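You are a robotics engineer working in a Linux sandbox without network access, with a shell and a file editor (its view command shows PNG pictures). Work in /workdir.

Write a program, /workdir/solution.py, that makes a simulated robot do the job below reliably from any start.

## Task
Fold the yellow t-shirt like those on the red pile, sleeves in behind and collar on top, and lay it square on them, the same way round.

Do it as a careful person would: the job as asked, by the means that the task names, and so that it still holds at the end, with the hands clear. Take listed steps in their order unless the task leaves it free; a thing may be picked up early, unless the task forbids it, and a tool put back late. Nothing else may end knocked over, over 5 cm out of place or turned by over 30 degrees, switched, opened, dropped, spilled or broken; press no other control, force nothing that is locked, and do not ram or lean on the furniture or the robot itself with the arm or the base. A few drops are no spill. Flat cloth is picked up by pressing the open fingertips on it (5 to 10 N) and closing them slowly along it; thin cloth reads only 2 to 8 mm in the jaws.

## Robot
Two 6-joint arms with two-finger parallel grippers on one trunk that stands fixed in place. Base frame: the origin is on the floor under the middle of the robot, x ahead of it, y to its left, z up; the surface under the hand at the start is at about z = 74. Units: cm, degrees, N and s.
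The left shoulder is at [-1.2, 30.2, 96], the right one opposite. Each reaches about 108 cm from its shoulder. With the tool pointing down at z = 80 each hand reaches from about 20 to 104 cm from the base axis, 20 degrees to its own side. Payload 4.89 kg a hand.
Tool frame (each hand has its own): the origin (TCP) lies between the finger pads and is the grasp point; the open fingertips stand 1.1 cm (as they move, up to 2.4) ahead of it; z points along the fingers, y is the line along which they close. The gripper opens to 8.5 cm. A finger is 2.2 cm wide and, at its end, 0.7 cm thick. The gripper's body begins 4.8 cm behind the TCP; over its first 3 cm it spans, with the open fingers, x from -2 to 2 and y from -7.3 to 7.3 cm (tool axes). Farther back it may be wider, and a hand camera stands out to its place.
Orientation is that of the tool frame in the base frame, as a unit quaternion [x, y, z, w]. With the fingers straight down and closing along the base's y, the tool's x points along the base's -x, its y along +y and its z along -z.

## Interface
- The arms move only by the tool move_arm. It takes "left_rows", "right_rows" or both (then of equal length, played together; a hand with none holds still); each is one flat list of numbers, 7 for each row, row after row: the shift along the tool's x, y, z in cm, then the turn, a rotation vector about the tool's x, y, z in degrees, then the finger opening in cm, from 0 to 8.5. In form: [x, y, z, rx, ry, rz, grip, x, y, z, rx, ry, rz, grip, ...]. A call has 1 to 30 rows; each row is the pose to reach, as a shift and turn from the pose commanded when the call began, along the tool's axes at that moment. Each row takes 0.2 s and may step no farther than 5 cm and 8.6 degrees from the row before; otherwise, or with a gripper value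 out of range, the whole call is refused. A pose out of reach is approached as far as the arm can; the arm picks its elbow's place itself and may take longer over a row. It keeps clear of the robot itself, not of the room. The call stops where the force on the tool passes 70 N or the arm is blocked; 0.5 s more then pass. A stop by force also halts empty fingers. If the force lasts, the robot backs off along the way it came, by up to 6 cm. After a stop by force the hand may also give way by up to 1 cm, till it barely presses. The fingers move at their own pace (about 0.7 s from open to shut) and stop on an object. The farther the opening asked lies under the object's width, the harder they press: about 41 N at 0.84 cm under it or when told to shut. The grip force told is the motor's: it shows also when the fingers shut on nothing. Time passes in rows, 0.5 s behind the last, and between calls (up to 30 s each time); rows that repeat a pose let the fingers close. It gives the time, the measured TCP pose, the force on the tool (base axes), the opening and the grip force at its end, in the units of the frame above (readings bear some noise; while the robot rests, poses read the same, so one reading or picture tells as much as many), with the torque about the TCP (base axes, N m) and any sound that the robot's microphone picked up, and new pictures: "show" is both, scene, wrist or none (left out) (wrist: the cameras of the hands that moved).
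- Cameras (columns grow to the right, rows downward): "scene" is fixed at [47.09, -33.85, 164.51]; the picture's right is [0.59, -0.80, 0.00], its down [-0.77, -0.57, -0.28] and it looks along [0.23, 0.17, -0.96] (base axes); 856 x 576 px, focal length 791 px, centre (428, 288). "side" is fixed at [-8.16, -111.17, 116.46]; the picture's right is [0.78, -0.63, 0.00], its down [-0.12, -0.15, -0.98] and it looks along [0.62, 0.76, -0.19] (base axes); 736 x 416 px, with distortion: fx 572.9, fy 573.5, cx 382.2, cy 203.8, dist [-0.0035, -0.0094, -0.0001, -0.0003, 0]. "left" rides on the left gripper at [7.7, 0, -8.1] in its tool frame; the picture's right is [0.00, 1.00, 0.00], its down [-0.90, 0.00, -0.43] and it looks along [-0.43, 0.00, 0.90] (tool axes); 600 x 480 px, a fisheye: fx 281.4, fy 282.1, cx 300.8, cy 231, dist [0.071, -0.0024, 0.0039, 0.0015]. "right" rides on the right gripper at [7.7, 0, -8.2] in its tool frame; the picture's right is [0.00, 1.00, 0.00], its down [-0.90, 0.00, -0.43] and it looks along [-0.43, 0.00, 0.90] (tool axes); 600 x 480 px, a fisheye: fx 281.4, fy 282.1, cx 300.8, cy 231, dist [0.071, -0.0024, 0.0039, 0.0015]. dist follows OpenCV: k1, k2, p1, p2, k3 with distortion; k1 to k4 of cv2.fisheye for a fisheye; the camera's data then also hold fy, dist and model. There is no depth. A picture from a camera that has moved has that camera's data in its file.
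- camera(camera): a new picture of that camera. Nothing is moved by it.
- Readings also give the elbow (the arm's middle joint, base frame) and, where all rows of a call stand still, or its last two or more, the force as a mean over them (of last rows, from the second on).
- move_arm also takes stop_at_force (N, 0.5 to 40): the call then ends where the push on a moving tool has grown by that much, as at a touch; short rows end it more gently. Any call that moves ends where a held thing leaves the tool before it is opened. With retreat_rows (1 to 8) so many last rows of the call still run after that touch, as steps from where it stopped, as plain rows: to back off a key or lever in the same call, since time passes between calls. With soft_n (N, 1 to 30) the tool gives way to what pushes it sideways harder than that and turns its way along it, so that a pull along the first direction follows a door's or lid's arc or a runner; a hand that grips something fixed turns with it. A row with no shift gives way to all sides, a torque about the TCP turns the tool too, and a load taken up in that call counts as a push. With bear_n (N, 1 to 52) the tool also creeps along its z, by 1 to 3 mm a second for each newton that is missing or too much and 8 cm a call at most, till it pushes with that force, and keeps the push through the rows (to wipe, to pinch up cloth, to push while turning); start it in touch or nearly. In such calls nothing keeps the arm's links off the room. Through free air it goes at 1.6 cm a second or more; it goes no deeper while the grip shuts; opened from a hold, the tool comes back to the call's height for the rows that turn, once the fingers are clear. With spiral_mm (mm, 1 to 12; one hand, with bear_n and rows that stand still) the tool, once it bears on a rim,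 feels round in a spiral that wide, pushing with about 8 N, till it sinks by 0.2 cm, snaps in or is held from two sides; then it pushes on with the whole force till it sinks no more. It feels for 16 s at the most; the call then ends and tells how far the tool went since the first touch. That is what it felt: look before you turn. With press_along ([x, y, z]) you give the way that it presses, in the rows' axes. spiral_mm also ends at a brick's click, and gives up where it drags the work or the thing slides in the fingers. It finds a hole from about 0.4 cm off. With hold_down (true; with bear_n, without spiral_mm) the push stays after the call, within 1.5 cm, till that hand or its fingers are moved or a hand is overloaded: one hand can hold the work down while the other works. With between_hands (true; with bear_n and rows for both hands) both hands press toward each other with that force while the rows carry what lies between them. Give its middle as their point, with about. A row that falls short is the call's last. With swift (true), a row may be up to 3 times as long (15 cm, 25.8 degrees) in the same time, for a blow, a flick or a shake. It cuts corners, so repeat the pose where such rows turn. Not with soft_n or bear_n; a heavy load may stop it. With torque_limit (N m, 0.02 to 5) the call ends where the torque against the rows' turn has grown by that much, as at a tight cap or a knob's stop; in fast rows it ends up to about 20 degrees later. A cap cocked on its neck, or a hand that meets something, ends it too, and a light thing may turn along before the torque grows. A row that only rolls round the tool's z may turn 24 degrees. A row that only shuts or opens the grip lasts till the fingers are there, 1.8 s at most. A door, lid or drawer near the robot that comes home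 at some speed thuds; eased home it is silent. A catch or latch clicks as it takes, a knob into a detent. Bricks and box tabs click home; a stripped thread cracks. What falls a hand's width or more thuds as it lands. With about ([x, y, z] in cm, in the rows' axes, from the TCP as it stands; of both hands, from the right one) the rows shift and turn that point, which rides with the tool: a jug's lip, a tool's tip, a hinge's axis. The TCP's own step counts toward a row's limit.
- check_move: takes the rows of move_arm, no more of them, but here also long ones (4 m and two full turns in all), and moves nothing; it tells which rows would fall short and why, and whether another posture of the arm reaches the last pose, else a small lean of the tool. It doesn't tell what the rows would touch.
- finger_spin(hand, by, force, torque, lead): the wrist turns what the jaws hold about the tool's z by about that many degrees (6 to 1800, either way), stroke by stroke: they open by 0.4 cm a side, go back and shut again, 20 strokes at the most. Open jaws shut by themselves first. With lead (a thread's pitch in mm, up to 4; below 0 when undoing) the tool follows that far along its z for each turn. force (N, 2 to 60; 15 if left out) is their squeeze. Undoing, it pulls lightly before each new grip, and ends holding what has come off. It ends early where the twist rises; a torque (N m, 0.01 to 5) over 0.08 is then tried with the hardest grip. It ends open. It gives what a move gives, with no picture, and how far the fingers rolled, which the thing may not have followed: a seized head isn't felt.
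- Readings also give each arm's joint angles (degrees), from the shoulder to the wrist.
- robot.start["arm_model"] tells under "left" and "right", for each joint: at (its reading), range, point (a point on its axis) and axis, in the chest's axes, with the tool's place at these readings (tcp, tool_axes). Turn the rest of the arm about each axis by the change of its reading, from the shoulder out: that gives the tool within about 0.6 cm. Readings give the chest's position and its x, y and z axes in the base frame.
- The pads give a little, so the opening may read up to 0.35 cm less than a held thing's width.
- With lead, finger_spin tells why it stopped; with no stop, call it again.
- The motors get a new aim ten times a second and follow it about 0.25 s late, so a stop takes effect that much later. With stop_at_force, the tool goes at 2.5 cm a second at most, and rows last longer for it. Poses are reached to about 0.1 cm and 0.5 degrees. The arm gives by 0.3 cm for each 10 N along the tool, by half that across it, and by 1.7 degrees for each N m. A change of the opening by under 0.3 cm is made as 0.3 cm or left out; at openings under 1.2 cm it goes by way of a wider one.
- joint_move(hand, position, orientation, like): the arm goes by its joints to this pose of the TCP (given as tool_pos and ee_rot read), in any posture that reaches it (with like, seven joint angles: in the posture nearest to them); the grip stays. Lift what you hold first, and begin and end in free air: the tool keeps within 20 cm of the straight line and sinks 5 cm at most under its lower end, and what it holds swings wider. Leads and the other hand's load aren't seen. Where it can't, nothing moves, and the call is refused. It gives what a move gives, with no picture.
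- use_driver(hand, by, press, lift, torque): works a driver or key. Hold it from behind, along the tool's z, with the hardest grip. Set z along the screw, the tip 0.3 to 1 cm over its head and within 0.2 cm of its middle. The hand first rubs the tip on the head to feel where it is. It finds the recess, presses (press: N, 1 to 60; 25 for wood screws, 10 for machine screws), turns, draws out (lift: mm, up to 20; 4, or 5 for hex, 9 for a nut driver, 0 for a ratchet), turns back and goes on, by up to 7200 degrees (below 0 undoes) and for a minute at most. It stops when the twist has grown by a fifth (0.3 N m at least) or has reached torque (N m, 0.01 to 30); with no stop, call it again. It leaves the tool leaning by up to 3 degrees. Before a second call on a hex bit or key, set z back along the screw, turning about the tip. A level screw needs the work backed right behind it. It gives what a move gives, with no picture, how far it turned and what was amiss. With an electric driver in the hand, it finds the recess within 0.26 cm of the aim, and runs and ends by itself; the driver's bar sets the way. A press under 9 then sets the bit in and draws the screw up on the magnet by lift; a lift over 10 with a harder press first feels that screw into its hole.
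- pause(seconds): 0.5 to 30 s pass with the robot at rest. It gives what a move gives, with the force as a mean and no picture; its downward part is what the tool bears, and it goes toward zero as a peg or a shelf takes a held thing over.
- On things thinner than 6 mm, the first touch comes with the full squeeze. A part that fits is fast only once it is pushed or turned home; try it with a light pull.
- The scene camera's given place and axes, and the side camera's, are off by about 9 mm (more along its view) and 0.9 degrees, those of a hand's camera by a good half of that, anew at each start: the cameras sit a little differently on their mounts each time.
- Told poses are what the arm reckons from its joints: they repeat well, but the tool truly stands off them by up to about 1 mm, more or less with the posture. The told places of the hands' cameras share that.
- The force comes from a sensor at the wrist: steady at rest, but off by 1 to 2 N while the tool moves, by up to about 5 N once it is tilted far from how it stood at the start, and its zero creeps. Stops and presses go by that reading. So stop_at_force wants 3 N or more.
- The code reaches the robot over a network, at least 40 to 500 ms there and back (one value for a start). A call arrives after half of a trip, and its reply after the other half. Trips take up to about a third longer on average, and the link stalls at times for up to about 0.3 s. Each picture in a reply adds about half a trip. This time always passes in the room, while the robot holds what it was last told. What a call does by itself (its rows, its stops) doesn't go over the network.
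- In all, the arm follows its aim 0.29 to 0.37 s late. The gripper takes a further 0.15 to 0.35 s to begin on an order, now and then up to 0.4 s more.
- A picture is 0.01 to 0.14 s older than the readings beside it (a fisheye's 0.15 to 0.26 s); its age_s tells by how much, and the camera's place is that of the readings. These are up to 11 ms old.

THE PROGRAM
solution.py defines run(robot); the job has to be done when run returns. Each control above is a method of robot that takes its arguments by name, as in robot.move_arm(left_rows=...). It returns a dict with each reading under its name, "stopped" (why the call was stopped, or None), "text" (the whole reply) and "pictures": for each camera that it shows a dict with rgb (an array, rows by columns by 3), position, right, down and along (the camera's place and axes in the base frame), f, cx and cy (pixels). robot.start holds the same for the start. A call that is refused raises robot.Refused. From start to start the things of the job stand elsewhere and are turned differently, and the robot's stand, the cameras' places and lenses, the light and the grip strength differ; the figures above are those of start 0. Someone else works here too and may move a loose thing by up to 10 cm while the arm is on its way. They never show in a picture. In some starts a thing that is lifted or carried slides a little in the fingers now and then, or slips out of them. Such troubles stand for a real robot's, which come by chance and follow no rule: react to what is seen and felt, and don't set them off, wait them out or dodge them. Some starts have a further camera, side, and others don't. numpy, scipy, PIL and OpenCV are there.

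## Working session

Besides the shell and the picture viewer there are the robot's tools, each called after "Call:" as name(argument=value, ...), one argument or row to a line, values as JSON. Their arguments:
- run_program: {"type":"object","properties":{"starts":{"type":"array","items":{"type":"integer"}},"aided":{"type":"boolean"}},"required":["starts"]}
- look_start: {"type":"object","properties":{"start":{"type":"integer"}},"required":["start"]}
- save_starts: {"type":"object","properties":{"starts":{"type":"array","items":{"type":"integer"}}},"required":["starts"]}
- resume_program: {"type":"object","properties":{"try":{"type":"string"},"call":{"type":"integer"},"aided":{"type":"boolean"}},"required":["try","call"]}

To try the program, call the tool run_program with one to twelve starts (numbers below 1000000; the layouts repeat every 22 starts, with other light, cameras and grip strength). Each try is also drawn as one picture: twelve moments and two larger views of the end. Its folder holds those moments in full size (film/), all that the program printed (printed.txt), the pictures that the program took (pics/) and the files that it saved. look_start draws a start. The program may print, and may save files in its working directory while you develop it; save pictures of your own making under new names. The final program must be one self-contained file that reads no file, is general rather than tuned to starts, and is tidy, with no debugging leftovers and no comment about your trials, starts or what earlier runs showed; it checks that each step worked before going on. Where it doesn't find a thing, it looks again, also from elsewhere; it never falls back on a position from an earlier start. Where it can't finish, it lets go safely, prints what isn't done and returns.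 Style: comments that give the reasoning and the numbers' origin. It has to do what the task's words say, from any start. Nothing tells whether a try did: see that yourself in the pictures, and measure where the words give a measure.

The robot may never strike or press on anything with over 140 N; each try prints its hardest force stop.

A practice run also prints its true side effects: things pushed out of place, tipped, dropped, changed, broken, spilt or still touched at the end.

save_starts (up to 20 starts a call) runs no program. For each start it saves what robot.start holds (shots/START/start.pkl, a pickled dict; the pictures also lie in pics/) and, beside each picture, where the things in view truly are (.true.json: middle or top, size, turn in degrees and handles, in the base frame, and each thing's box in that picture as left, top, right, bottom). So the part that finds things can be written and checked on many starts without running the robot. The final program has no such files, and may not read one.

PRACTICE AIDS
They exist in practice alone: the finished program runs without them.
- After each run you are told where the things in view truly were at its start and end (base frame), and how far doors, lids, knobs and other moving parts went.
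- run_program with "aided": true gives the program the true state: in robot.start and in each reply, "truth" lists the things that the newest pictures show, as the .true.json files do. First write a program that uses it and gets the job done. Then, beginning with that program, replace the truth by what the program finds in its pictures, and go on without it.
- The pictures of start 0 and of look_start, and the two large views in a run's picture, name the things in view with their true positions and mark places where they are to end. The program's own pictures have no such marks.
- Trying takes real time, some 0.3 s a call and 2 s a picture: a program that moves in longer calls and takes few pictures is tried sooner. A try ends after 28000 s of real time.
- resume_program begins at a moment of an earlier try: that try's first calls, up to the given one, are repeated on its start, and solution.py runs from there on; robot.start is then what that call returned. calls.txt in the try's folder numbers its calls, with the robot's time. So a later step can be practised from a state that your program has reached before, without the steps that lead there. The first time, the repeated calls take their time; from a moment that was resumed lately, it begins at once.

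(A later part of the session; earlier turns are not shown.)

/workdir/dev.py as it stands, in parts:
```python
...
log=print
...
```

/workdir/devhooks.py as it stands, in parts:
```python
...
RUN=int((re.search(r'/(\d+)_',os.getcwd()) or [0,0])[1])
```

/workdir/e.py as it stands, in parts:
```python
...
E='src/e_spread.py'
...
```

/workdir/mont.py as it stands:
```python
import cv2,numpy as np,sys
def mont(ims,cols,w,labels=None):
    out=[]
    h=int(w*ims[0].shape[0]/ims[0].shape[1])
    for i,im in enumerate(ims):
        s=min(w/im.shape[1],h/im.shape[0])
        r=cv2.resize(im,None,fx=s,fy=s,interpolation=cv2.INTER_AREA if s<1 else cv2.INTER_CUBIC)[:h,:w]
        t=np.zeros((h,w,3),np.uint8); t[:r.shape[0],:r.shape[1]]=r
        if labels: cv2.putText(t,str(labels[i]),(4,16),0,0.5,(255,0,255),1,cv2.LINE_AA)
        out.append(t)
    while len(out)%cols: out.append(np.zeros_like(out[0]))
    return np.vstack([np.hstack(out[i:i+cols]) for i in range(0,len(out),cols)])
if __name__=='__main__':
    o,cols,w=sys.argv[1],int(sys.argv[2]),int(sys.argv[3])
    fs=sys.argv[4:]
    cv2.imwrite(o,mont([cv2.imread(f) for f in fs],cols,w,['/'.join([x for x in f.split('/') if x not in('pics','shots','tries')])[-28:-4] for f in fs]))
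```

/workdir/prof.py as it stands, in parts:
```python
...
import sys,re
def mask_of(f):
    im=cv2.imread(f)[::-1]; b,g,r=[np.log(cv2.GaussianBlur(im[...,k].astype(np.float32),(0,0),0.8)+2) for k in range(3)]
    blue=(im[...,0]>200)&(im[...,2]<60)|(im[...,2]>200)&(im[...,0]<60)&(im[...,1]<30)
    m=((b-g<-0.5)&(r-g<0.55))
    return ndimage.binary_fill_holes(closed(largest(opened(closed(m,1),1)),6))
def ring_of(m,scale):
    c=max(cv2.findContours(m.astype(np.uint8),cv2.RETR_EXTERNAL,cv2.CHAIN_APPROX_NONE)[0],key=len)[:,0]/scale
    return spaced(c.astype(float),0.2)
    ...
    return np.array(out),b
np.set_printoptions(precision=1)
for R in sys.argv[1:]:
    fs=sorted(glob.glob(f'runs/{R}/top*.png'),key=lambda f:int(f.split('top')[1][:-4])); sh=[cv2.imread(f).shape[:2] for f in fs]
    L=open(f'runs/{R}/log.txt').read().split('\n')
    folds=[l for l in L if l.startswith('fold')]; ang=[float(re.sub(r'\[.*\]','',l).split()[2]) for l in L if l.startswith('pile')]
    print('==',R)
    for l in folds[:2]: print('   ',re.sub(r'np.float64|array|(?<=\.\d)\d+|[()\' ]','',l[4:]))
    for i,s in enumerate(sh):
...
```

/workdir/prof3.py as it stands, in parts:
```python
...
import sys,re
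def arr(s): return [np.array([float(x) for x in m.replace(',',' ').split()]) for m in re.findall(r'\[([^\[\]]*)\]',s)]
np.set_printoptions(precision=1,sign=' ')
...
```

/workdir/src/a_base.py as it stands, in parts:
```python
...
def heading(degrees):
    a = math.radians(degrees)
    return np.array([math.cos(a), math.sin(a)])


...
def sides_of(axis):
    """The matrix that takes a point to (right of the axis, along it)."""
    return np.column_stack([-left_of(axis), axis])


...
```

```bash
cd /workdir; cat > prof4.py <<'EOF'
"""per side: aim and the edge that came of it, first pass only (views 11,12,14)"""
from dev import *
import sys,re
src=open('prof.py').read(); exec(src[src.index('def mask_of'):src.index('np.set_printoptions')])
def arr(s): return [np.array([float(x) for x in m.replace(',',' ').split()]) for m in re.findall(r'\[([^\[\]]*)\]',s)]
np.set_printoptions(precision=1,sign=' ',linewidth=220)
for R in sys.argv[1:]:
    fs=sorted(glob.glob(f'runs/{R}/top*.png'),key=lambda f:int(f.split('top')[1][:-4])); sh=[cv2.imread(f).shape[:2] for f in fs]
    # the strip's view is saved twice in a row
    ims=[cv2.imread(f) for f in fs]
    strips=[fs[i] for i in range(len(fs)-1) if sh[i]==sh[i+1]==(360,520) and (abs(ims[i].astype(int)-ims[i+1]).max(2)>0).mean()<0.02 and (abs(ims[i].astype(int)-ims[i+1]).max(2)>0).any()]
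    L=open(f'runs/{R}/log.txt').read().split('\n'); folds=[]
    for n,l in enumerate(L):
        if l.startswith('layout'): lay=(arr(l)[0],heading(float(l.split(']')[1].split()[0])))
        if l.startswith('fold'):
            t=next(x for x in L[n:] if re.match(r't\d',x)); a=arr(t); b=arr(l)
            rr=[float(x) for x in re.findall(r"(?:float64\(|': )(-?[\d.]+)",l)]
            folds.append(dict(lay=lay,hem0=b[0],cuff0=b[2],hem1=a[0][:2],cuff1=a[2][:2],r=rr,draw=float(l.split()[-1])))
        if l.startswith('strip') and strips:
            ring=ring_of(mask_of(strips.pop(0)),5)+(-4,-8); o,ax=folds[-1]['lay']; loc=(ring-o)@sides_of(ax); E=[]
            for side,f in ((1,folds[-2]),(-1,folds[-1])):
                to=lambda p,l=(o,ax):(p[:2]-l[0])@sides_of(l[1])*(side,1)
                e=np.array([(side*loc[abs(loc[:,1]-y)<0.6,0]).max() for y in (43.5,40,35,29,23,12,3)]); E.append(e)
                c0,h0=to(f['cuff0'],f['lay']),to(f['hem0'],f['lay'])
                print(R[:3]+R[9:].rjust(4),'R' if side>0 else 'L','cuff',c0,'>',to(f['cuff1']),'hem',h0,'>',to(f['hem1']),'mid %.1f %.1f'%((c0[0]+to(f['cuff1'])[0])/2,(h0[0]+to(f['hem1'])[0])/2),'edge',e)
            print(' '*60,'sum',E[0]+E[1])
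EOF
python3 prof4.py 052_start116 052_start124 052_start129 052_start130 051_start119 051_start124 051_start129 051_start130 049_start106 042_start49 042_start50
```

```text
052 116 R cuff [ 20.1  38.7] > [-0.2 37.7] hem [ 14.8   1.7] > [ 0.7  2.7] mid 10.0 7.7 edge [  7.8   8.8   9.9  10.4  10.6  10.5   9.4]
052 116 L cuff [ 24.5  34. ] > [-3.2 34.8] hem [ 14.5   2.8] > [ 1.   2.6] mid 10.7 7.8 edge [ 10.   10.    9.9   9.7   9.6   7.3   7. ]
                                                             sum [ 17.8  18.8  19.8  20.1  20.2  17.8  16.4]
052 124 R cuff [ 22.7  37.3] > [-1.  37.4] hem [ 14.8   1.7] > [ 2.6  2.5] mid 10.9 8.7 edge [ 7.3  7.5  7.5  7.9  8.2  7.8  7.4]
052 124 L cuff [ 23.9  34.2] > [-1.  35.2] hem [ 15.2   2.3] > [ 2.2  2.3] mid 11.5 8.7 edge [ 10.2  10.9  10.9  10.3   9.6   8.8   8.2]
                                                             sum [ 17.5  18.4  18.5  18.1  17.8  16.7  15.6]
052 129 R cuff [ 23.7  33.6] > [-3.1 35. ] hem [ 14.8   1.6] > [ 2.2  2.1] mid 10.3 8.5 edge [ 8.3  8.4  8.2  8.2  8.2  8.5  8.8]
052 129 L cuff [ 24.4  34.6] > [-2.5 35.7] hem [ 14.4   2. ] > [ 1.7  1.8] mid 11.0 8.0 edge [ 11.7  11.6  11.6  10.8  10.4   8.8   8. ]
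                                                             sum [ 20.   20.   19.8  19.   18.6  17.3  16.9]
052 130 R cuff [ 24.9  34.6] > [-3.9 35.7] hem [ 14.8   1.8] > [ 3.3  2.1] mid 10.5 9.0 edge [ 8.8  8.9  8.8  8.5  8.6  8.3  8.6]
052 130 L cuff [ 24.9  34.8] > [-2.8 35.6] hem [ 14.9   0.8] > [ 0.9  0.8] mid 11.0 7.9 edge [ 10.1   9.9   9.5   8.9   8.3   8.1   7.7]
                                                             sum [ 18.9  18.9  18.3  17.4  16.9  16.4  16.3]
051 119 R cuff [ 22.   36.9] > [  0.4  36.5] hem [ 14.8   1.7] > [ 4.6  1.8] mid 11.2 9.7 edge [  9.2   9.9  10.2  10.3  10.6  10.6  10. ]
051 119 L cuff [ 23.3  33.5] > [  1.6  34.5] hem [ 14.5   1.5] > [ 1.1  1.5] mid 12.5 7.8 edge [ 10.8  11.2  11.1  10.3   9.2   7.    6.8]
                                                             sum [ 20.1  21.   21.2  20.6  19.8  17.6  16.8]
051 124 R cuff [ 21.7  35.6] > [  2.1  36.5] hem [ 14.8   1.7] > [ 4.9  1.8] mid 11.9 9.9 edge [ 10.9  10.5   9.7   9.1   8.9   8.5   8.1]
051 124 L cuff [ 23.9  35.6] > [  2.8  36.5] hem [ 15.4   2. ] > [ 1.1  2. ] mid 13.3 8.2 edge [ 7.9  8.2  8.9  9.3  9.5  9.1  8.9]
                                                             sum [ 18.8  18.7  18.6  18.4  18.4  17.6  17. ]
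051 129 R cuff [ 19.1  40.6] > [  2.5  37.9] hem [ 14.8   1.7] > [ 3.9  2. ] mid 10.8 9.4 edge [  8.5   9.6  10.6  11.4  11.7  11.    8.4]
051 129 L cuff [ 25.1  35.6] > [-0.4 36.5] hem [ 14.9   2. ] > [ 4.5  1.9] mid 12.3 9.7 edge [ 12.3  12.3  12.   11.8  11.7  10.4   9.5]
                                                             sum [ 20.9  21.9  22.7  23.2  23.4  21.4  17.8]
051 130 R cuff [ 24.3  33.6] > [-2.1 35.1] hem [ 14.7   1.7] > [ 3.4  2.2] mid 11.1 9.1 edge [ 9.4  9.6  9.5  9.   8.9  8.6  8. ]
051 130 L cuff [ 25.   35.4] > [  0.   36.3] hem [ 13.1   1.9] > [ 6.7  1.9] mid 12.5 9.9 edge [ 12.4  12.5  12.4  12.7  12.8  12.2  10.8]
                                                             sum [ 21.8  22.1  21.9  21.7  21.7  20.8  18.7]
049 106 R cuff [ 25.3  35.4] > [-4.3 35.4] hem [ 14.8   1.7] > [ 3.5  2.4] mid 10.5 9.2 edge [ 9.7  9.9  9.7  9.5  9.6  9.3  8.9]
049 106 L cuff [ 24.7  34.6] > [-1.3 34.4] hem [ 14.7   1.4] > [ 4.3  1.3] mid 11.7 9.5 edge [  9.9  10.2  10.5  10.6  10.7  10.6   9.7]
                                                             sum [ 19.7  20.1  20.2  20.   20.3  19.9  18.6]
042  49 R cuff [ 23.9  33.2] > [-3.5 34. ] hem [ 14.8   1.6] > [ 4.1  2.1] mid 10.2 9.5 edge [ 11.2  11.   10.5   9.5   9.    8.4   8.9]
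042  49 L cuff [ 24.7  35.3] > [-3.1 35.6] hem [ 15.3   2.6] > [ 2.5  2.6] mid 10.8 8.9 edge [ 8.5  8.8  9.   9.2  9.3  8.5  7.8]
                                                             sum [ 19.7  19.8  19.4  18.7  18.3  17.   16.7]
042  50 R cuff [ 24.3  34. ] > [-2.9 34.9] hem [ 14.8   1.8] > [ 3.7  2.1] mid 10.7 9.3 edge [ 9.5  9.6  9.6  8.9  8.9  8.4  8.2]
042  50 L cuff [ 24.4  34.6] > [-3.7 34.5] hem [ 15.5   1.5] > [ 2.9  1.3] mid 10.4 9.2 edge [  9.9  10.2  10.3   9.7   9.5   9.4   9. ]
                                                             sum [ 19.4  19.8  19.8  18.6  18.4  17.8  17.2]
```

```bash
cd /workdir; cat hv.py | head -30; python3 hv.py 052_start116 052_start129
```

```text
"""hv.py RUN.. : clamp, hover and final pictures of the right camera"""
import sys,glob,cv2
from mont import mont
rows=[[],[],[]];labs=[[],[],[]]
for r in sys.argv[1:]:
    fs=sorted(glob.glob(f'runs/{r}/pics/*_right.png'))[-3:]
    for k,f in enumerate(fs):
        im=cv2.imread(f); rows[k].append(im[:, 60:540] if k<2 else cv2.resize(im[0:280,160:440],(480,480))); labs[k].append(r.replace('_start','s')+' '+f[-13:-10])
n=len(sys.argv)-1
cv2.imwrite('v/a.png',mont(sum(rows,[]),n,min(400,1900//n),sum(labs,[])))
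```

View /workdir/v/a.png

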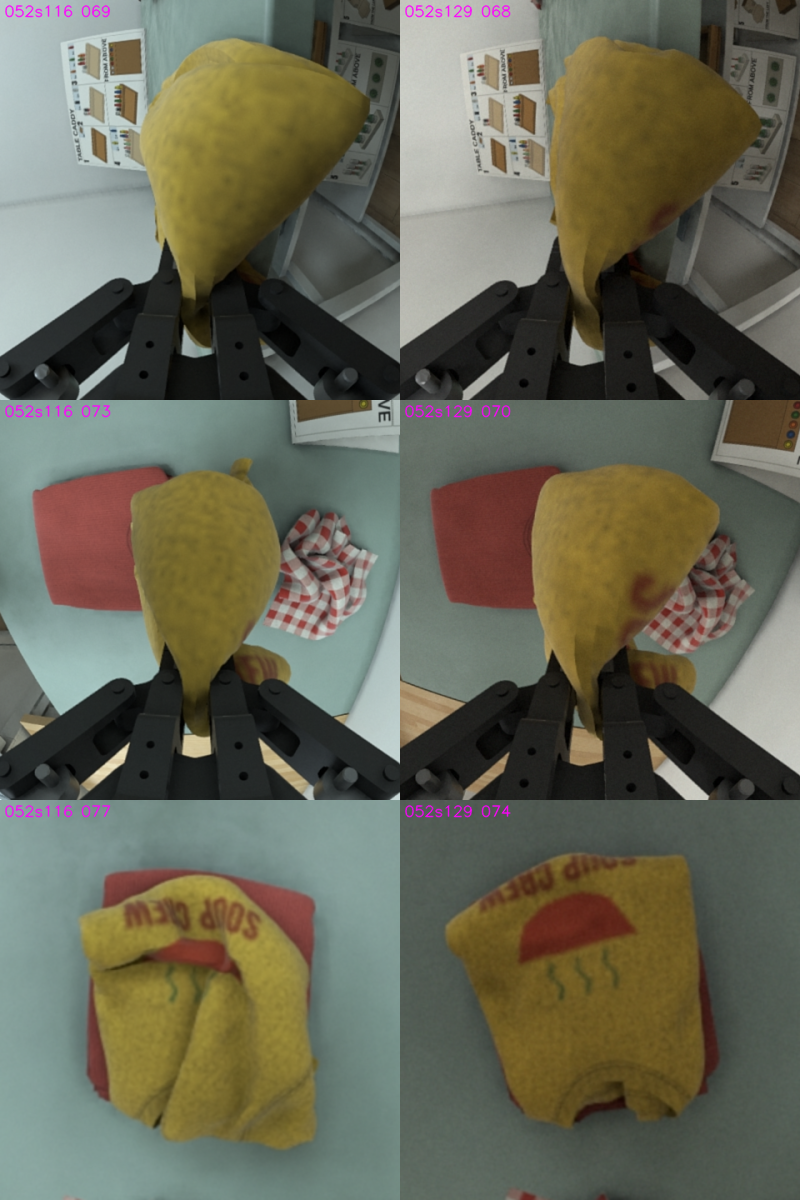

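```bash
cd /workdir; ls shots | tr '\n' ' '; cat t17.py; cat t18.py; cat fake.py; for d in runs/04[5-9]* runs/05*; do echo -n "$d "; grep -E "^(pile|shift)" $d/log.txt | head -2 | tr '\n' ' ' | sed -E 's/([0-9]\.[0-9])[0-9]+/\1/g'; echo; done
```

```text
0 1 10 11 12 13 14 15 16 17 18 19 2 20 21 22 23 3 4 5 6 7 8 9 from fake import *
import sys
def setup(R):
    r=Fake(1); f=Folder(r); r.rig=f.rig
    z=pickle.load(open(f'runs/{R}/state.pkl','rb')); f.rig.set_frame(z['o'],z['f']); f.pile_top=z['top']
    f.pile=Box.__new__(Box); f.pile.__dict__.update(z['pile']); return f,z
def thirds(R,z):
    out=[]
    for p in sorted(glob.glob(f'runs/{R}/pics/*_right.png')):
        c=json.load(open(p[:-4]+'.json')); q=(np.array(c['position'])-z['o'])@z['f']
        if norm(q-(44,18.3,44.5))<1.5: out.append(p)
    return out
if __name__=='__main__':
  import dev
  for R in ['042_start49','042_start50','042_start67','042_start70']+['048_start10%d'%i for i in range(4)]:
    f,z=setup(R); L=[];last=0
    for l in open(f'runs/{R}/log.txt'):
        if l.startswith('trail'): last=float(l.split()[-1])
        if l.startswith('third'): L.append(last)
    P=thirds(R,z); print(R,len(P),len(L))
    dev.note=lambda *a:None; dev.log=lambda *a:None
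    for p,length in zip(P,L):
        f.rig.picture=lambda h: Picture(loadcam(p),z['o'],z['f'])
        near,far=f.third_corners(length)
        low=near and near.depth>15
        k='CC' if low and far and norm(near.place-far.place)>29 else 'HC' if low and length>46 and not (far and far.turn>near.turn+8) else 'again'
        print('  ',p[-13:],round(length,1),k,*[t and (t.place.round(),round(t.depth),round(t.turn)) for t in (near,far)])
from t17 import *
R='048_start101'; f,z=setup(R)
cur={'left':'051','right':'058'}
f.rig.picture=lambda h: Picture(loadcam(f'runs/{R}/pics/{cur[h]}_{h}.png'),z['o'],z['f'])
f.lowest_tip=lambda v:Tip(np.array([21,16.]),heading(180),90)
f.close_tip=lambda h,t:t
f.look(); f.take_from_heap(None); f.lay_out()
"""kinematic dry run: replays rows, no pictures"""
from dev import *
class Fake:
    Refused=RuntimeError
    def __init__(s,i=0):
        s.start=shot(i); s.now={k:v for k,v in s.start.items()}; s.t=0; s.rig=None
    def move_arm(s,**a):
        now=dict(s.now); n=0
        for h in('left','right'):
            if h+'_rows' in a:
                rows=np.array(a[h+'_rows']).reshape(-1,7); n=len(rows); assert n<=30
                p=np.array(now[h+'_tool_pos']); R=Rotation.from_quat(now[h+'_ee_rot'])
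                P=p+R.apply(rows[:,:3]); Q=R*Rotation.from_rotvec(rows[:,3:6],degrees=True)
                if s.rig:
                    rg=s.rig; sp=min(rg.arms[h].spare((x-rg.origin)@rg.frame,q.as_matrix()[:,2]@rg.frame) for x,q in zip(P,Q))
                    if sp<0.5: print('   !! reach',h,round(sp,1))
                now[h+'_tool_pos']=list(P[-1]); now[h+'_ee_rot']=list(Q[-1].as_quat()); now[h+'_grip_width']=max(rows[-1,6],0.3)
        s.t+=n*0.2+0.7; now['time_s']=s.t; now['stopped']=None; s.now=now; return now
runs/045_start67 
runs/046_start45 
runs/047_start67 
runs/048_start100 pile 4.1 [74.1 35.5] 96.2 20.2 22.9 
runs/048_start101 pile 4.1 [69.3 27.4] 99.7 20.2 22.9 
runs/048_start102 pile 4.0 [67.7 33.5] 111.0 20.2 23.0 pile 4.0 [67.8 33.5] 110.9 20.2 23.0 
runs/048_start103 pile 4.1 [77.5 32.7] 79.3 20.3 23.0 
runs/049_start104 pile 4.0 [73.7 28.3] 117.5 20.3 23.0 pile 4.0 [73.8 28.4] 117.5 20.3 23.0 
runs/049_start105 pile 4.1 [77.2 24.4] 109.2 20.3 23.0 
runs/049_start106 pile 4.1 [75.1 23.1] 91.5 20.2 22.9 pile 4.1 [75.1 23.1] 91.3 20.2 22.9 
runs/049_start107 pile 4.0 [78.7 32. ] 102.2 20.0 22.7 
runs/050_start119 pile 4.1 [77.8 23. ] 76.2 20.2 22.9 shift [ 2.  -0.7  0. ] 
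runs/050_start124 pile 4.0 [68.1 32.4] 110.7 20.2 23.0 shift [ 4.  -1.4  0. ] 
runs/050_start129 pile 4.0 [77.  32.6] 103.2 20.1 22.9 shift [ 3.5 -1.2  0. ] 
runs/050_start130 pile 4.0 [74.2 34.8] 122.2 20.3 23.2 shift [ 0.5 -0.2  0. ] 
runs/051_start119 pile 4.0 [77.7 22.8] 76.2 20.3 23.0 shift [ 2.  -0.7  0. ] 
runs/051_start124 pile 4.0 [68.1 32.5] 110.5 20.3 23.0 shift [ 3.5 -1.2  0. ] 
runs/051_start129 pile 4.0 [77.  32.1] 102.3 20.2 22.9 shift [ 3.5 -1.2  0. ] 
runs/051_start130 pile 4.0 [74.2 34.8] 122.1 20.3 23.1 shift [ 0.5 -0.2  0. ] 
runs/052_start116 pile 4.0 [69.8 31.1] 84.6 20.2 22.9 shift [ 0. -0.  0.] 
runs/052_start124 pile 4.0 [68.1 32.4] 110.8 20.1 22.8 shift [ 4.  -1.4  0. ] 
runs/052_start129 pile 4.0 [77.1 32.2] 102.2 20.1 22.9 shift [ 3.5 -1.2  0. ] 
runs/052_start130 pile 4.0 [74.2 34.8] 122.2 20.2 23.0 shift [ 0.5 -0.2  0. ] 
```

```bash
cd /workdir; cat > lay.py <<'EOF'
"""lay.py RUN.. : the views that followed a lay-out (full table), first K each"""
import sys,cv2,glob,re,numpy as np
from mont import mont
K=int(sys.argv[1]); ims=[];lab=[]
for R in sys.argv[2:]:
    fs=sorted(glob.glob(f'runs/{R}/top*.png'),key=lambda f:int(f.split('top')[1][:-4])); k=0
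    for f in fs:
        im=cv2.imread(f)
        if im.shape[:2]!=(360,520): continue
        b,g,r=[im[...,c].astype(float)+2 for c in range(3)]
        m=(b/g<0.5)&(r/g<1.8)&(g>40)
        if m.sum()/25>1440:
            ims.append(im[20:340,:440]); lab.append(R.replace('_start','s')+' '+f[-6:-4]); k+=1
            if k>=K: break
cv2.imwrite('v/a.png',mont(ims,min(5,len(ims)),380,lab))
EOF
python3 lay.py 1 $(cd runs; ls -d 042* 048* 049* 050* 051* 052*)
```

```text
(no output)
```

View /workdir/v/a.png

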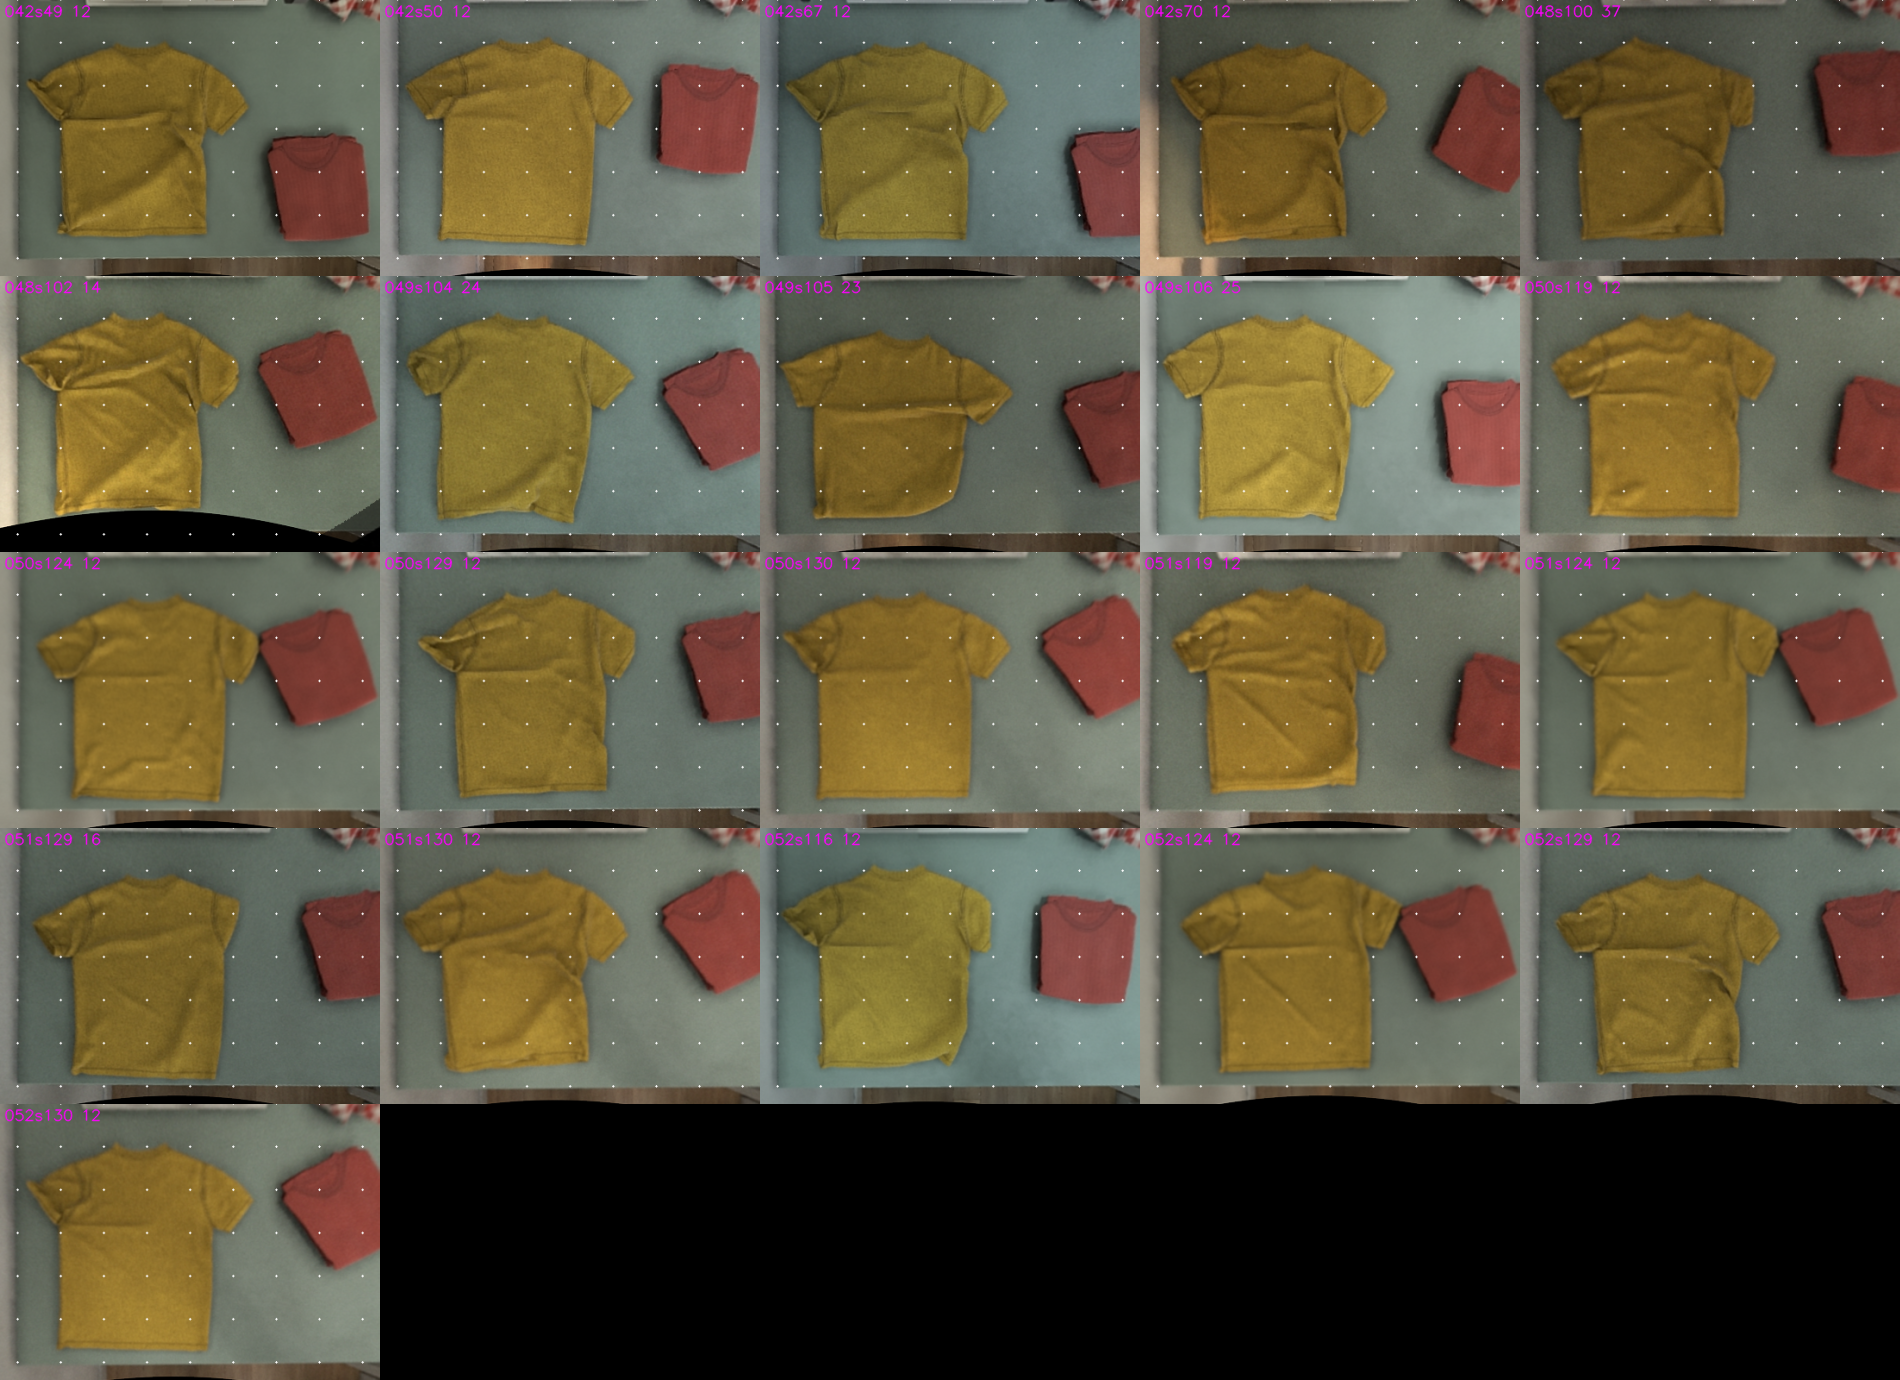

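```bash
cd /workdir; cp -r src old/src_052; cat ed1.py; cat t21.py; cat t15.py; grep -h "^layout" runs/0{42,48,49,50,51,52}*/log.txt | sed -E 's/np.float64//g; s/([0-9]\.[0-9])[0-9]+/\1/g' | grep -E "(True|False) 1[2-9][0-9][0-9]" | cut -c1-150 | head -70
```

```text
import re
def sub(f,a,b):
    s=open(f).read(); assert s.count(a)==1,(f,a,s.count(a)); open(f,'w').write(s.replace(a,b))
def between(f,a,b,new):
    s=open(f).read(); i=s.index(a); j=s.index(b,i) if b else len(s); open(f,'w').write(s[:i]+new+s[j:])
from t17 import *
import dev
for R in ('042_start67','038_start46','048_start102','049_start107'):
    f,z=setup(R); print(R,f.rig.right.base)
    f.rig.grip={'left':0,'right':0}
    f.rig.now=dict(f.rig.now)
    f.run(f.go(**f.poses(left=((30,8),1),right=((40,42),1))))
    f.lay_out()
    for xy in ((10,39),(12,39),(14,39)):
        fr=f.front_for('right',xy,heading(90),False); p=f.pose('right',xy,0,fr,level=True); print(xy,round(angle_of(fr)),round(math.degrees(math.acos(-p[5]))),round(f.room('right',p),1))
from fake import *
import time
r=Fake(1); f=Folder(r); r.rig=f.rig
z=pickle.load(open('runs/042_start67/state.pkl','rb')); f.rig.set_frame(z['o'],z['f']); f.pile_top=z['top']
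f.pile=Box.__new__(Box); f.pile.__dict__.update(z['pile'])
def pic(run,n): f.rig.picture=lambda h: Picture(loadcam(f'runs/{run}/pics/{n:03d}_right.png'),z['o'],z['f'])
R='042_start67'
pic(R,45); t=time.process_time(); f.fold_right(); print('cpu',time.process_time()-t)
pic(R,51); f.fold_left()
pic(R,56); f.fold_half()
pic(R,66); f.measure_pile=lambda xy:None; f.stack()
pic(R,76); t=time.process_time()
try: f.inspect()
except Spoilt as e: print(e)
print('cpu',time.process_time()-t)
print(f.lowest_tip(f.look())); f.feel=lambda xy,z:print('feel',xy,z) or 5.; f.grab()
pic('045_start67',82); f.inspect()
layout [26.5  2.8] 87.5 0.6 {-1: (2.3), 1: (3.3)} {-1: (25.6), 1: (25.2)} False 1568.9
layout [27.4  3.6] 88.0 0.7 {-1: (1.0), 1: (0.4)} {-1: (26.4), 1: (25.6)} False 1717.4
layout [26.9  2.7] 88.5 0.7 {-1: (1.7), 1: (2.2)} {-1: (25.6), 1: (25.3)} False 1610.5
layout [26.6  2.5] 88.0 0.7 {-1: (2.1), 1: (2.9)} {-1: (24.5), 1: (25.0)} False 1578.2
layout [26.4  3.2] 89.7 2.0 {-1: (1.7), 1: (2.2)} {-1: (24.8), 1: (23.4)} False 1573.0
layout [25.1  4.8] 92.1 0.5 {-1: (0.8), 1: (1.4)} {-1: (21.0), 1: (25.7)} True 1646.0
layout [25.3  3.8] 87.4 1.0 {-1: (2.1), 1: (2.8)} {-1: (25.6), 1: (24.2)} False 1584.7
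layout [24.8  2.8] 96.9 4.0 {-1: (10.0), 1: (9.6)} {-1: (17.1), 1: (29.3)} True 1397.8
layout [24.8  3. ] 97.1 4.1 {-1: (9.9), 1: (9.6)} {-1: (17.2), 1: (29.4)} True 1400.4
layout [24.8  2.9] 97.2 4.0 {-1: (10.0), 1: (9.6)} {-1: (17.1), 1: (29.4)} True 1399.5
layout [24.8  2.9] 96.8 4.0 {-1: (9.9), 1: (9.6)} {-1: (17.2), 1: (29.3)} True 1401.1
layout [25.   2.9] 97.2 4.1 {-1: (10.0), 1: (9.6)} {-1: (17.1), 1: (29.3)} True 1398.4
layout [24.9  2.9] 97.1 4.0 {-1: (10.0), 1: (9.6)} {-1: (17.1), 1: (29.3)} True 1397.6
layout [23.   1.9] 84.9 0.7 {-1: (8.4), 1: (9.4)} {-1: (24.3), 1: (25.3)} True 1289.8
layout [25.4  3.7] 85.9 0.3 {-1: (1.3), 1: (2.1)} {-1: (25.4), 1: (26.6)} False 1674.9
layout [25.5  2.4] 85.8 0.7 {-1: (7.4), 1: (13.1)} {-1: (26.5), 1: (24.1)} False 1349.7
layout [23.3 -0.4] 83.5 0.7 {-1: (3.9), 1: (7.6)} {-1: (26.6), 1: (26.8)} False 1534.6
layout [23.8 -0. ] 84.1 0.8 {-1: (2.4), 1: (4.9)} {-1: (26.3), 1: (26.3)} False 1588.8
layout [25.1  1.3] 84.8 0.6 {-1: (9.1), 1: (9.8)} {-1: (26.7), 1: (25.3)} False 1312.9
layout [25.5  1.4] 86.6 0.6 {-1: (4.1), 1: (5.5)} {-1: (26.6), 1: (26.4)} False 1517.0
layout [25.  3.] 84.6 0.5 {-1: (1.9), 1: (2.3)} {-1: (25.7), 1: (25.8)} True 1620.0
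layout [25.3  3.3] 86.4 1.0 {-1: (1.6), 1: (5.8)} {-1: (25.8), 1: (27.4)} False 1610.2
layout [22.6  4.7] 72.0 4.3 {-1: (7.1), 1: (5.9)} {-1: (22.5), 1: (19.4)} True 1490.0
layout [26.6  2.9] 87.5 2.4 {-1: (6.9), 1: (6.6)} {-1: (25.7), 1: (25.3)} True 1406.9
layout [26.   3.6] 87.0 0.5 {-1: (0.4), 1: (1.1)} {-1: (26.2), 1: (26.6)} False 1691.8
layout [24.9 -3. ] 85.9 0.8 {-1: (7.8), 1: (12.2)} {-1: (23.8), 1: (21.1)} True 1218.1
layout [25.1 -2.7] 86.4 0.7 {-1: (7.7), 1: (12.0)} {-1: (23.6), 1: (20.6)} True 1206.1
layout [24.6 -2.7] 85.9 0.7 {-1: (7.5), 1: (12.1)} {-1: (23.7), 1: (20.5)} True 1203.5
layout [29.6  3.9] 90.2 0.7 {-1: (0.8), 1: (0.6)} {-1: (25.7), 1: (25.1)} False 1693.2
layout [28.6  2.8] 88.6 1.2 {-1: (5.7), 1: (6.4)} {-1: (24.9), 1: (25.6)} True 1459.4
layout [27.2  2.5] 88.5 1.3 {-1: (1.0), 1: (1.8)} {-1: (24.8), 1: (26.3)} False 1630.5
layout [30.4  2.2] 89.0 0.8 {-1: (1.0), 1: (0.6)} {-1: (26.1), 1: (25.1)} False 1700.8
layout [31.5  3.4] 90.9 0.8 {-1: (4.5), 1: (4.0)} {-1: (23.7), 1: (25.4)} True 1516.2
layout [30.7  2.3] 93.6 1.5 {-1: (0.9), 1: (1.3)} {-1: (21.1), 1: (25.4)} False 1620.9
layout [30.1  3.2] 92.2 0.6 {-1: (1.3), 1: (4.8)} {-1: (21.4), 1: (23.8)} True 1527.4
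layout [28.7  3. ] 92.5 0.7 {-1: (1.2), 1: (3.8)} {-1: (20.2), 1: (22.6)} False 1510.0
layout [29.3  3.2] 90.2 2.5 {-1: (2.7), 1: (4.3)} {-1: (23.1), 1: (24.1)} True 1513.4
layout [27.9  2.7] 92.1 1.6 {-1: (2.2), 1: (1.9)} {-1: (20.2), 1: (23.7)} False 1519.1
layout [29.5  0.7] 92.5 2.7 {-1: (3.8), 1: (5.3)} {-1: (23.2), 1: (23.6)} True 1536.7
layout [27.5  3.4] 90.0 0.6 {-1: (0.4), 1: (2.1)} {-1: (20.2), 1: (22.5)} False 1580.0
layout [28.7  0.1] 86.2 0.5 {-1: (7.5), 1: (15.6)} {-1: (24.3), 1: (25.6)} False 1291.8
layout [30.5  2.5] 92.0 1.8 {-1: (2.0), 1: (6.4)} {-1: (23.4), 1: (24.9)} False 1499.2
layout [29.9  3.3] 92.3 0.7 {-1: (1.9), 1: (2.3)} {-1: (21.8), 1: (23.6)} True 1526.3
layout [31.2  3.4] 90.2 1.1 {-1: (0.8), 1: (1.3)} {-1: (25.7), 1: (23.7)} False 1642.5
layout [32.1  1.7] 89.4 1.0 {-1: (1.5), 1: (1.4)} {-1: (26.3), 1: (26.5)} False 1645.7
layout [30.7 -5.8] 90.0 3.8 {-1: (8.3), 1: (8.5)} {-1: (24.4), 1: (26.3)} False 1422.7
layout [28.7 -0.4] 88.7 3.6 {-1: (4.1), 1: (5.4)} {-1: (24.4), 1: (26.3)} True 1537.9
layout [28.9  1.6] 87.7 0.8 {-1: (1.3), 1: (6.2)} {-1: (24.9), 1: (23.7)} False 1537.5
layout [28.6  0.4] 86.4 1.1 {-1: (1.5), 1: (6.1)} {-1: (24.9), 1: (25.4)} False 1534.9
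layout [28.4 -0.1] 86.8 0.7 {-1: (1.3), 1: (5.0)} {-1: (24.5), 1: (26.1)} False 1550.4
layout [28.2 -0.2] 86.7 0.7 {-1: (2.0), 1: (5.3)} {-1: (24.4), 1: (25.7)} False 1504.5
layout [27.9  0.1] 86.5 0.7 {-1: (2.2), 1: (5.0)} {-1: (23.6), 1: (25.5)} False 1475.4
layout [28.3  1.6] 87.3 1.5 {-1: (1.8), 1: (4.1)} {-1: (23.2), 1: (20.6)} True 1466.8
layout [31.3 -2.9] 91.7 3.5 {-1: (6.8), 1: (9.2)} {-1: (24.4), 1: (23.6)} True 1386.1
layout [30.1 -3.9] 89.3 3.8 {-1: (7.8), 1: (10.0)} {-1: (24.9), 1: (23.0)} True 1350.2
layout [29.9 -4.3] 90.2 4.1 {-1: (8.0), 1: (11.2)} {-1: (23.0), 1: (22.5)} True 1295.9
layout [30.3 -4.1] 91.3 4.3 {-1: (8.1), 1: (10.9)} {-1: (22.4), 1: (21.7)} True 1336.4
layout [30.5 -4.2] 91.3 4.1 {-1: (9.0), 1: (11.5)} {-1: (22.6), 1: (20.4)} True 1277.6
layout [29.3 -5. ] 89.4 3.8 {-1: (9.7), 1: (12.2)} {-1: (22.2), 1: (20.5)} True 1239.0
layout [27.5 -5.7] 87.3 3.6 {-1: (9.4), 1: (12.4)} {-1: (22.7), 1: (20.7)} True 1242.4
layout [26.5 -5.2] 86.0 3.8 {-1: (8.3), 1: (11.6)} {-1: (22.6), 1: (21.4)} True 1281.6
layout [26.2 -4.7] 86.2 3.5 {-1: (7.4), 1: (10.1)} {-1: (21.7), 1: (22.1)} True 1332.0
layout [26.3 -2.5] 86.3 3.4 {-1: (4.3), 1: (5.6)} {-1: (21.8), 1: (25.8)} True 1472.6
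layout [28.7  1.1] 87.2 0.4 {-1: (1.0), 1: (2.7)} {-1: (23.3), 1: (22.2)} False 1542.6
layout [27.3  2.8] 89.4 0.6 {-1: (1.2), 1: (0.7)} {-1: (25.9), 1: (25.8)} False 1712.6
layout [29.3  4.5] 90.7 0.7 {-1: (0.7), 1: (1.4)} {-1: (25.0), 1: (23.7)} False 1670.7
layout [31.2  3. ] 90.3 0.8 {-1: (1.3), 1: (0.5)} {-1: (26.2), 1: (24.9)} False 1715.7
layout [30.2  1.8] 89.6 0.5 {-1: (1.0), 1: (0.4)} {-1: (26.6), 1: (20.5)} False 1639.2
layout [27.5  2.9] 89.4 0.6 {-1: (1.4), 1: (2.7)} {-1: (26.2), 1: (25.0)} False 1609.2
layout [25.6  1.5] 87.3 0.8 {-1: (0.6), 1: (1.8)} {-1: (25.3), 1: (25.7)} False 1626.1
```

```bash
cd /workdir; sed -i 's/>1440/>int(__import__("os").environ.get("A",1440))/; s/mont(ims,min(5,len(ims)),380,lab)/mont(ims,min(5+2*(len(ims)>25),len(ims)),380-110*(len(ims)>25),lab)/' lay.py; A=1190 python3 lay.py 14 049_start104 049_start105 049_start107 050_start119 050_start124 050_start129
```

```text
(no output)
```

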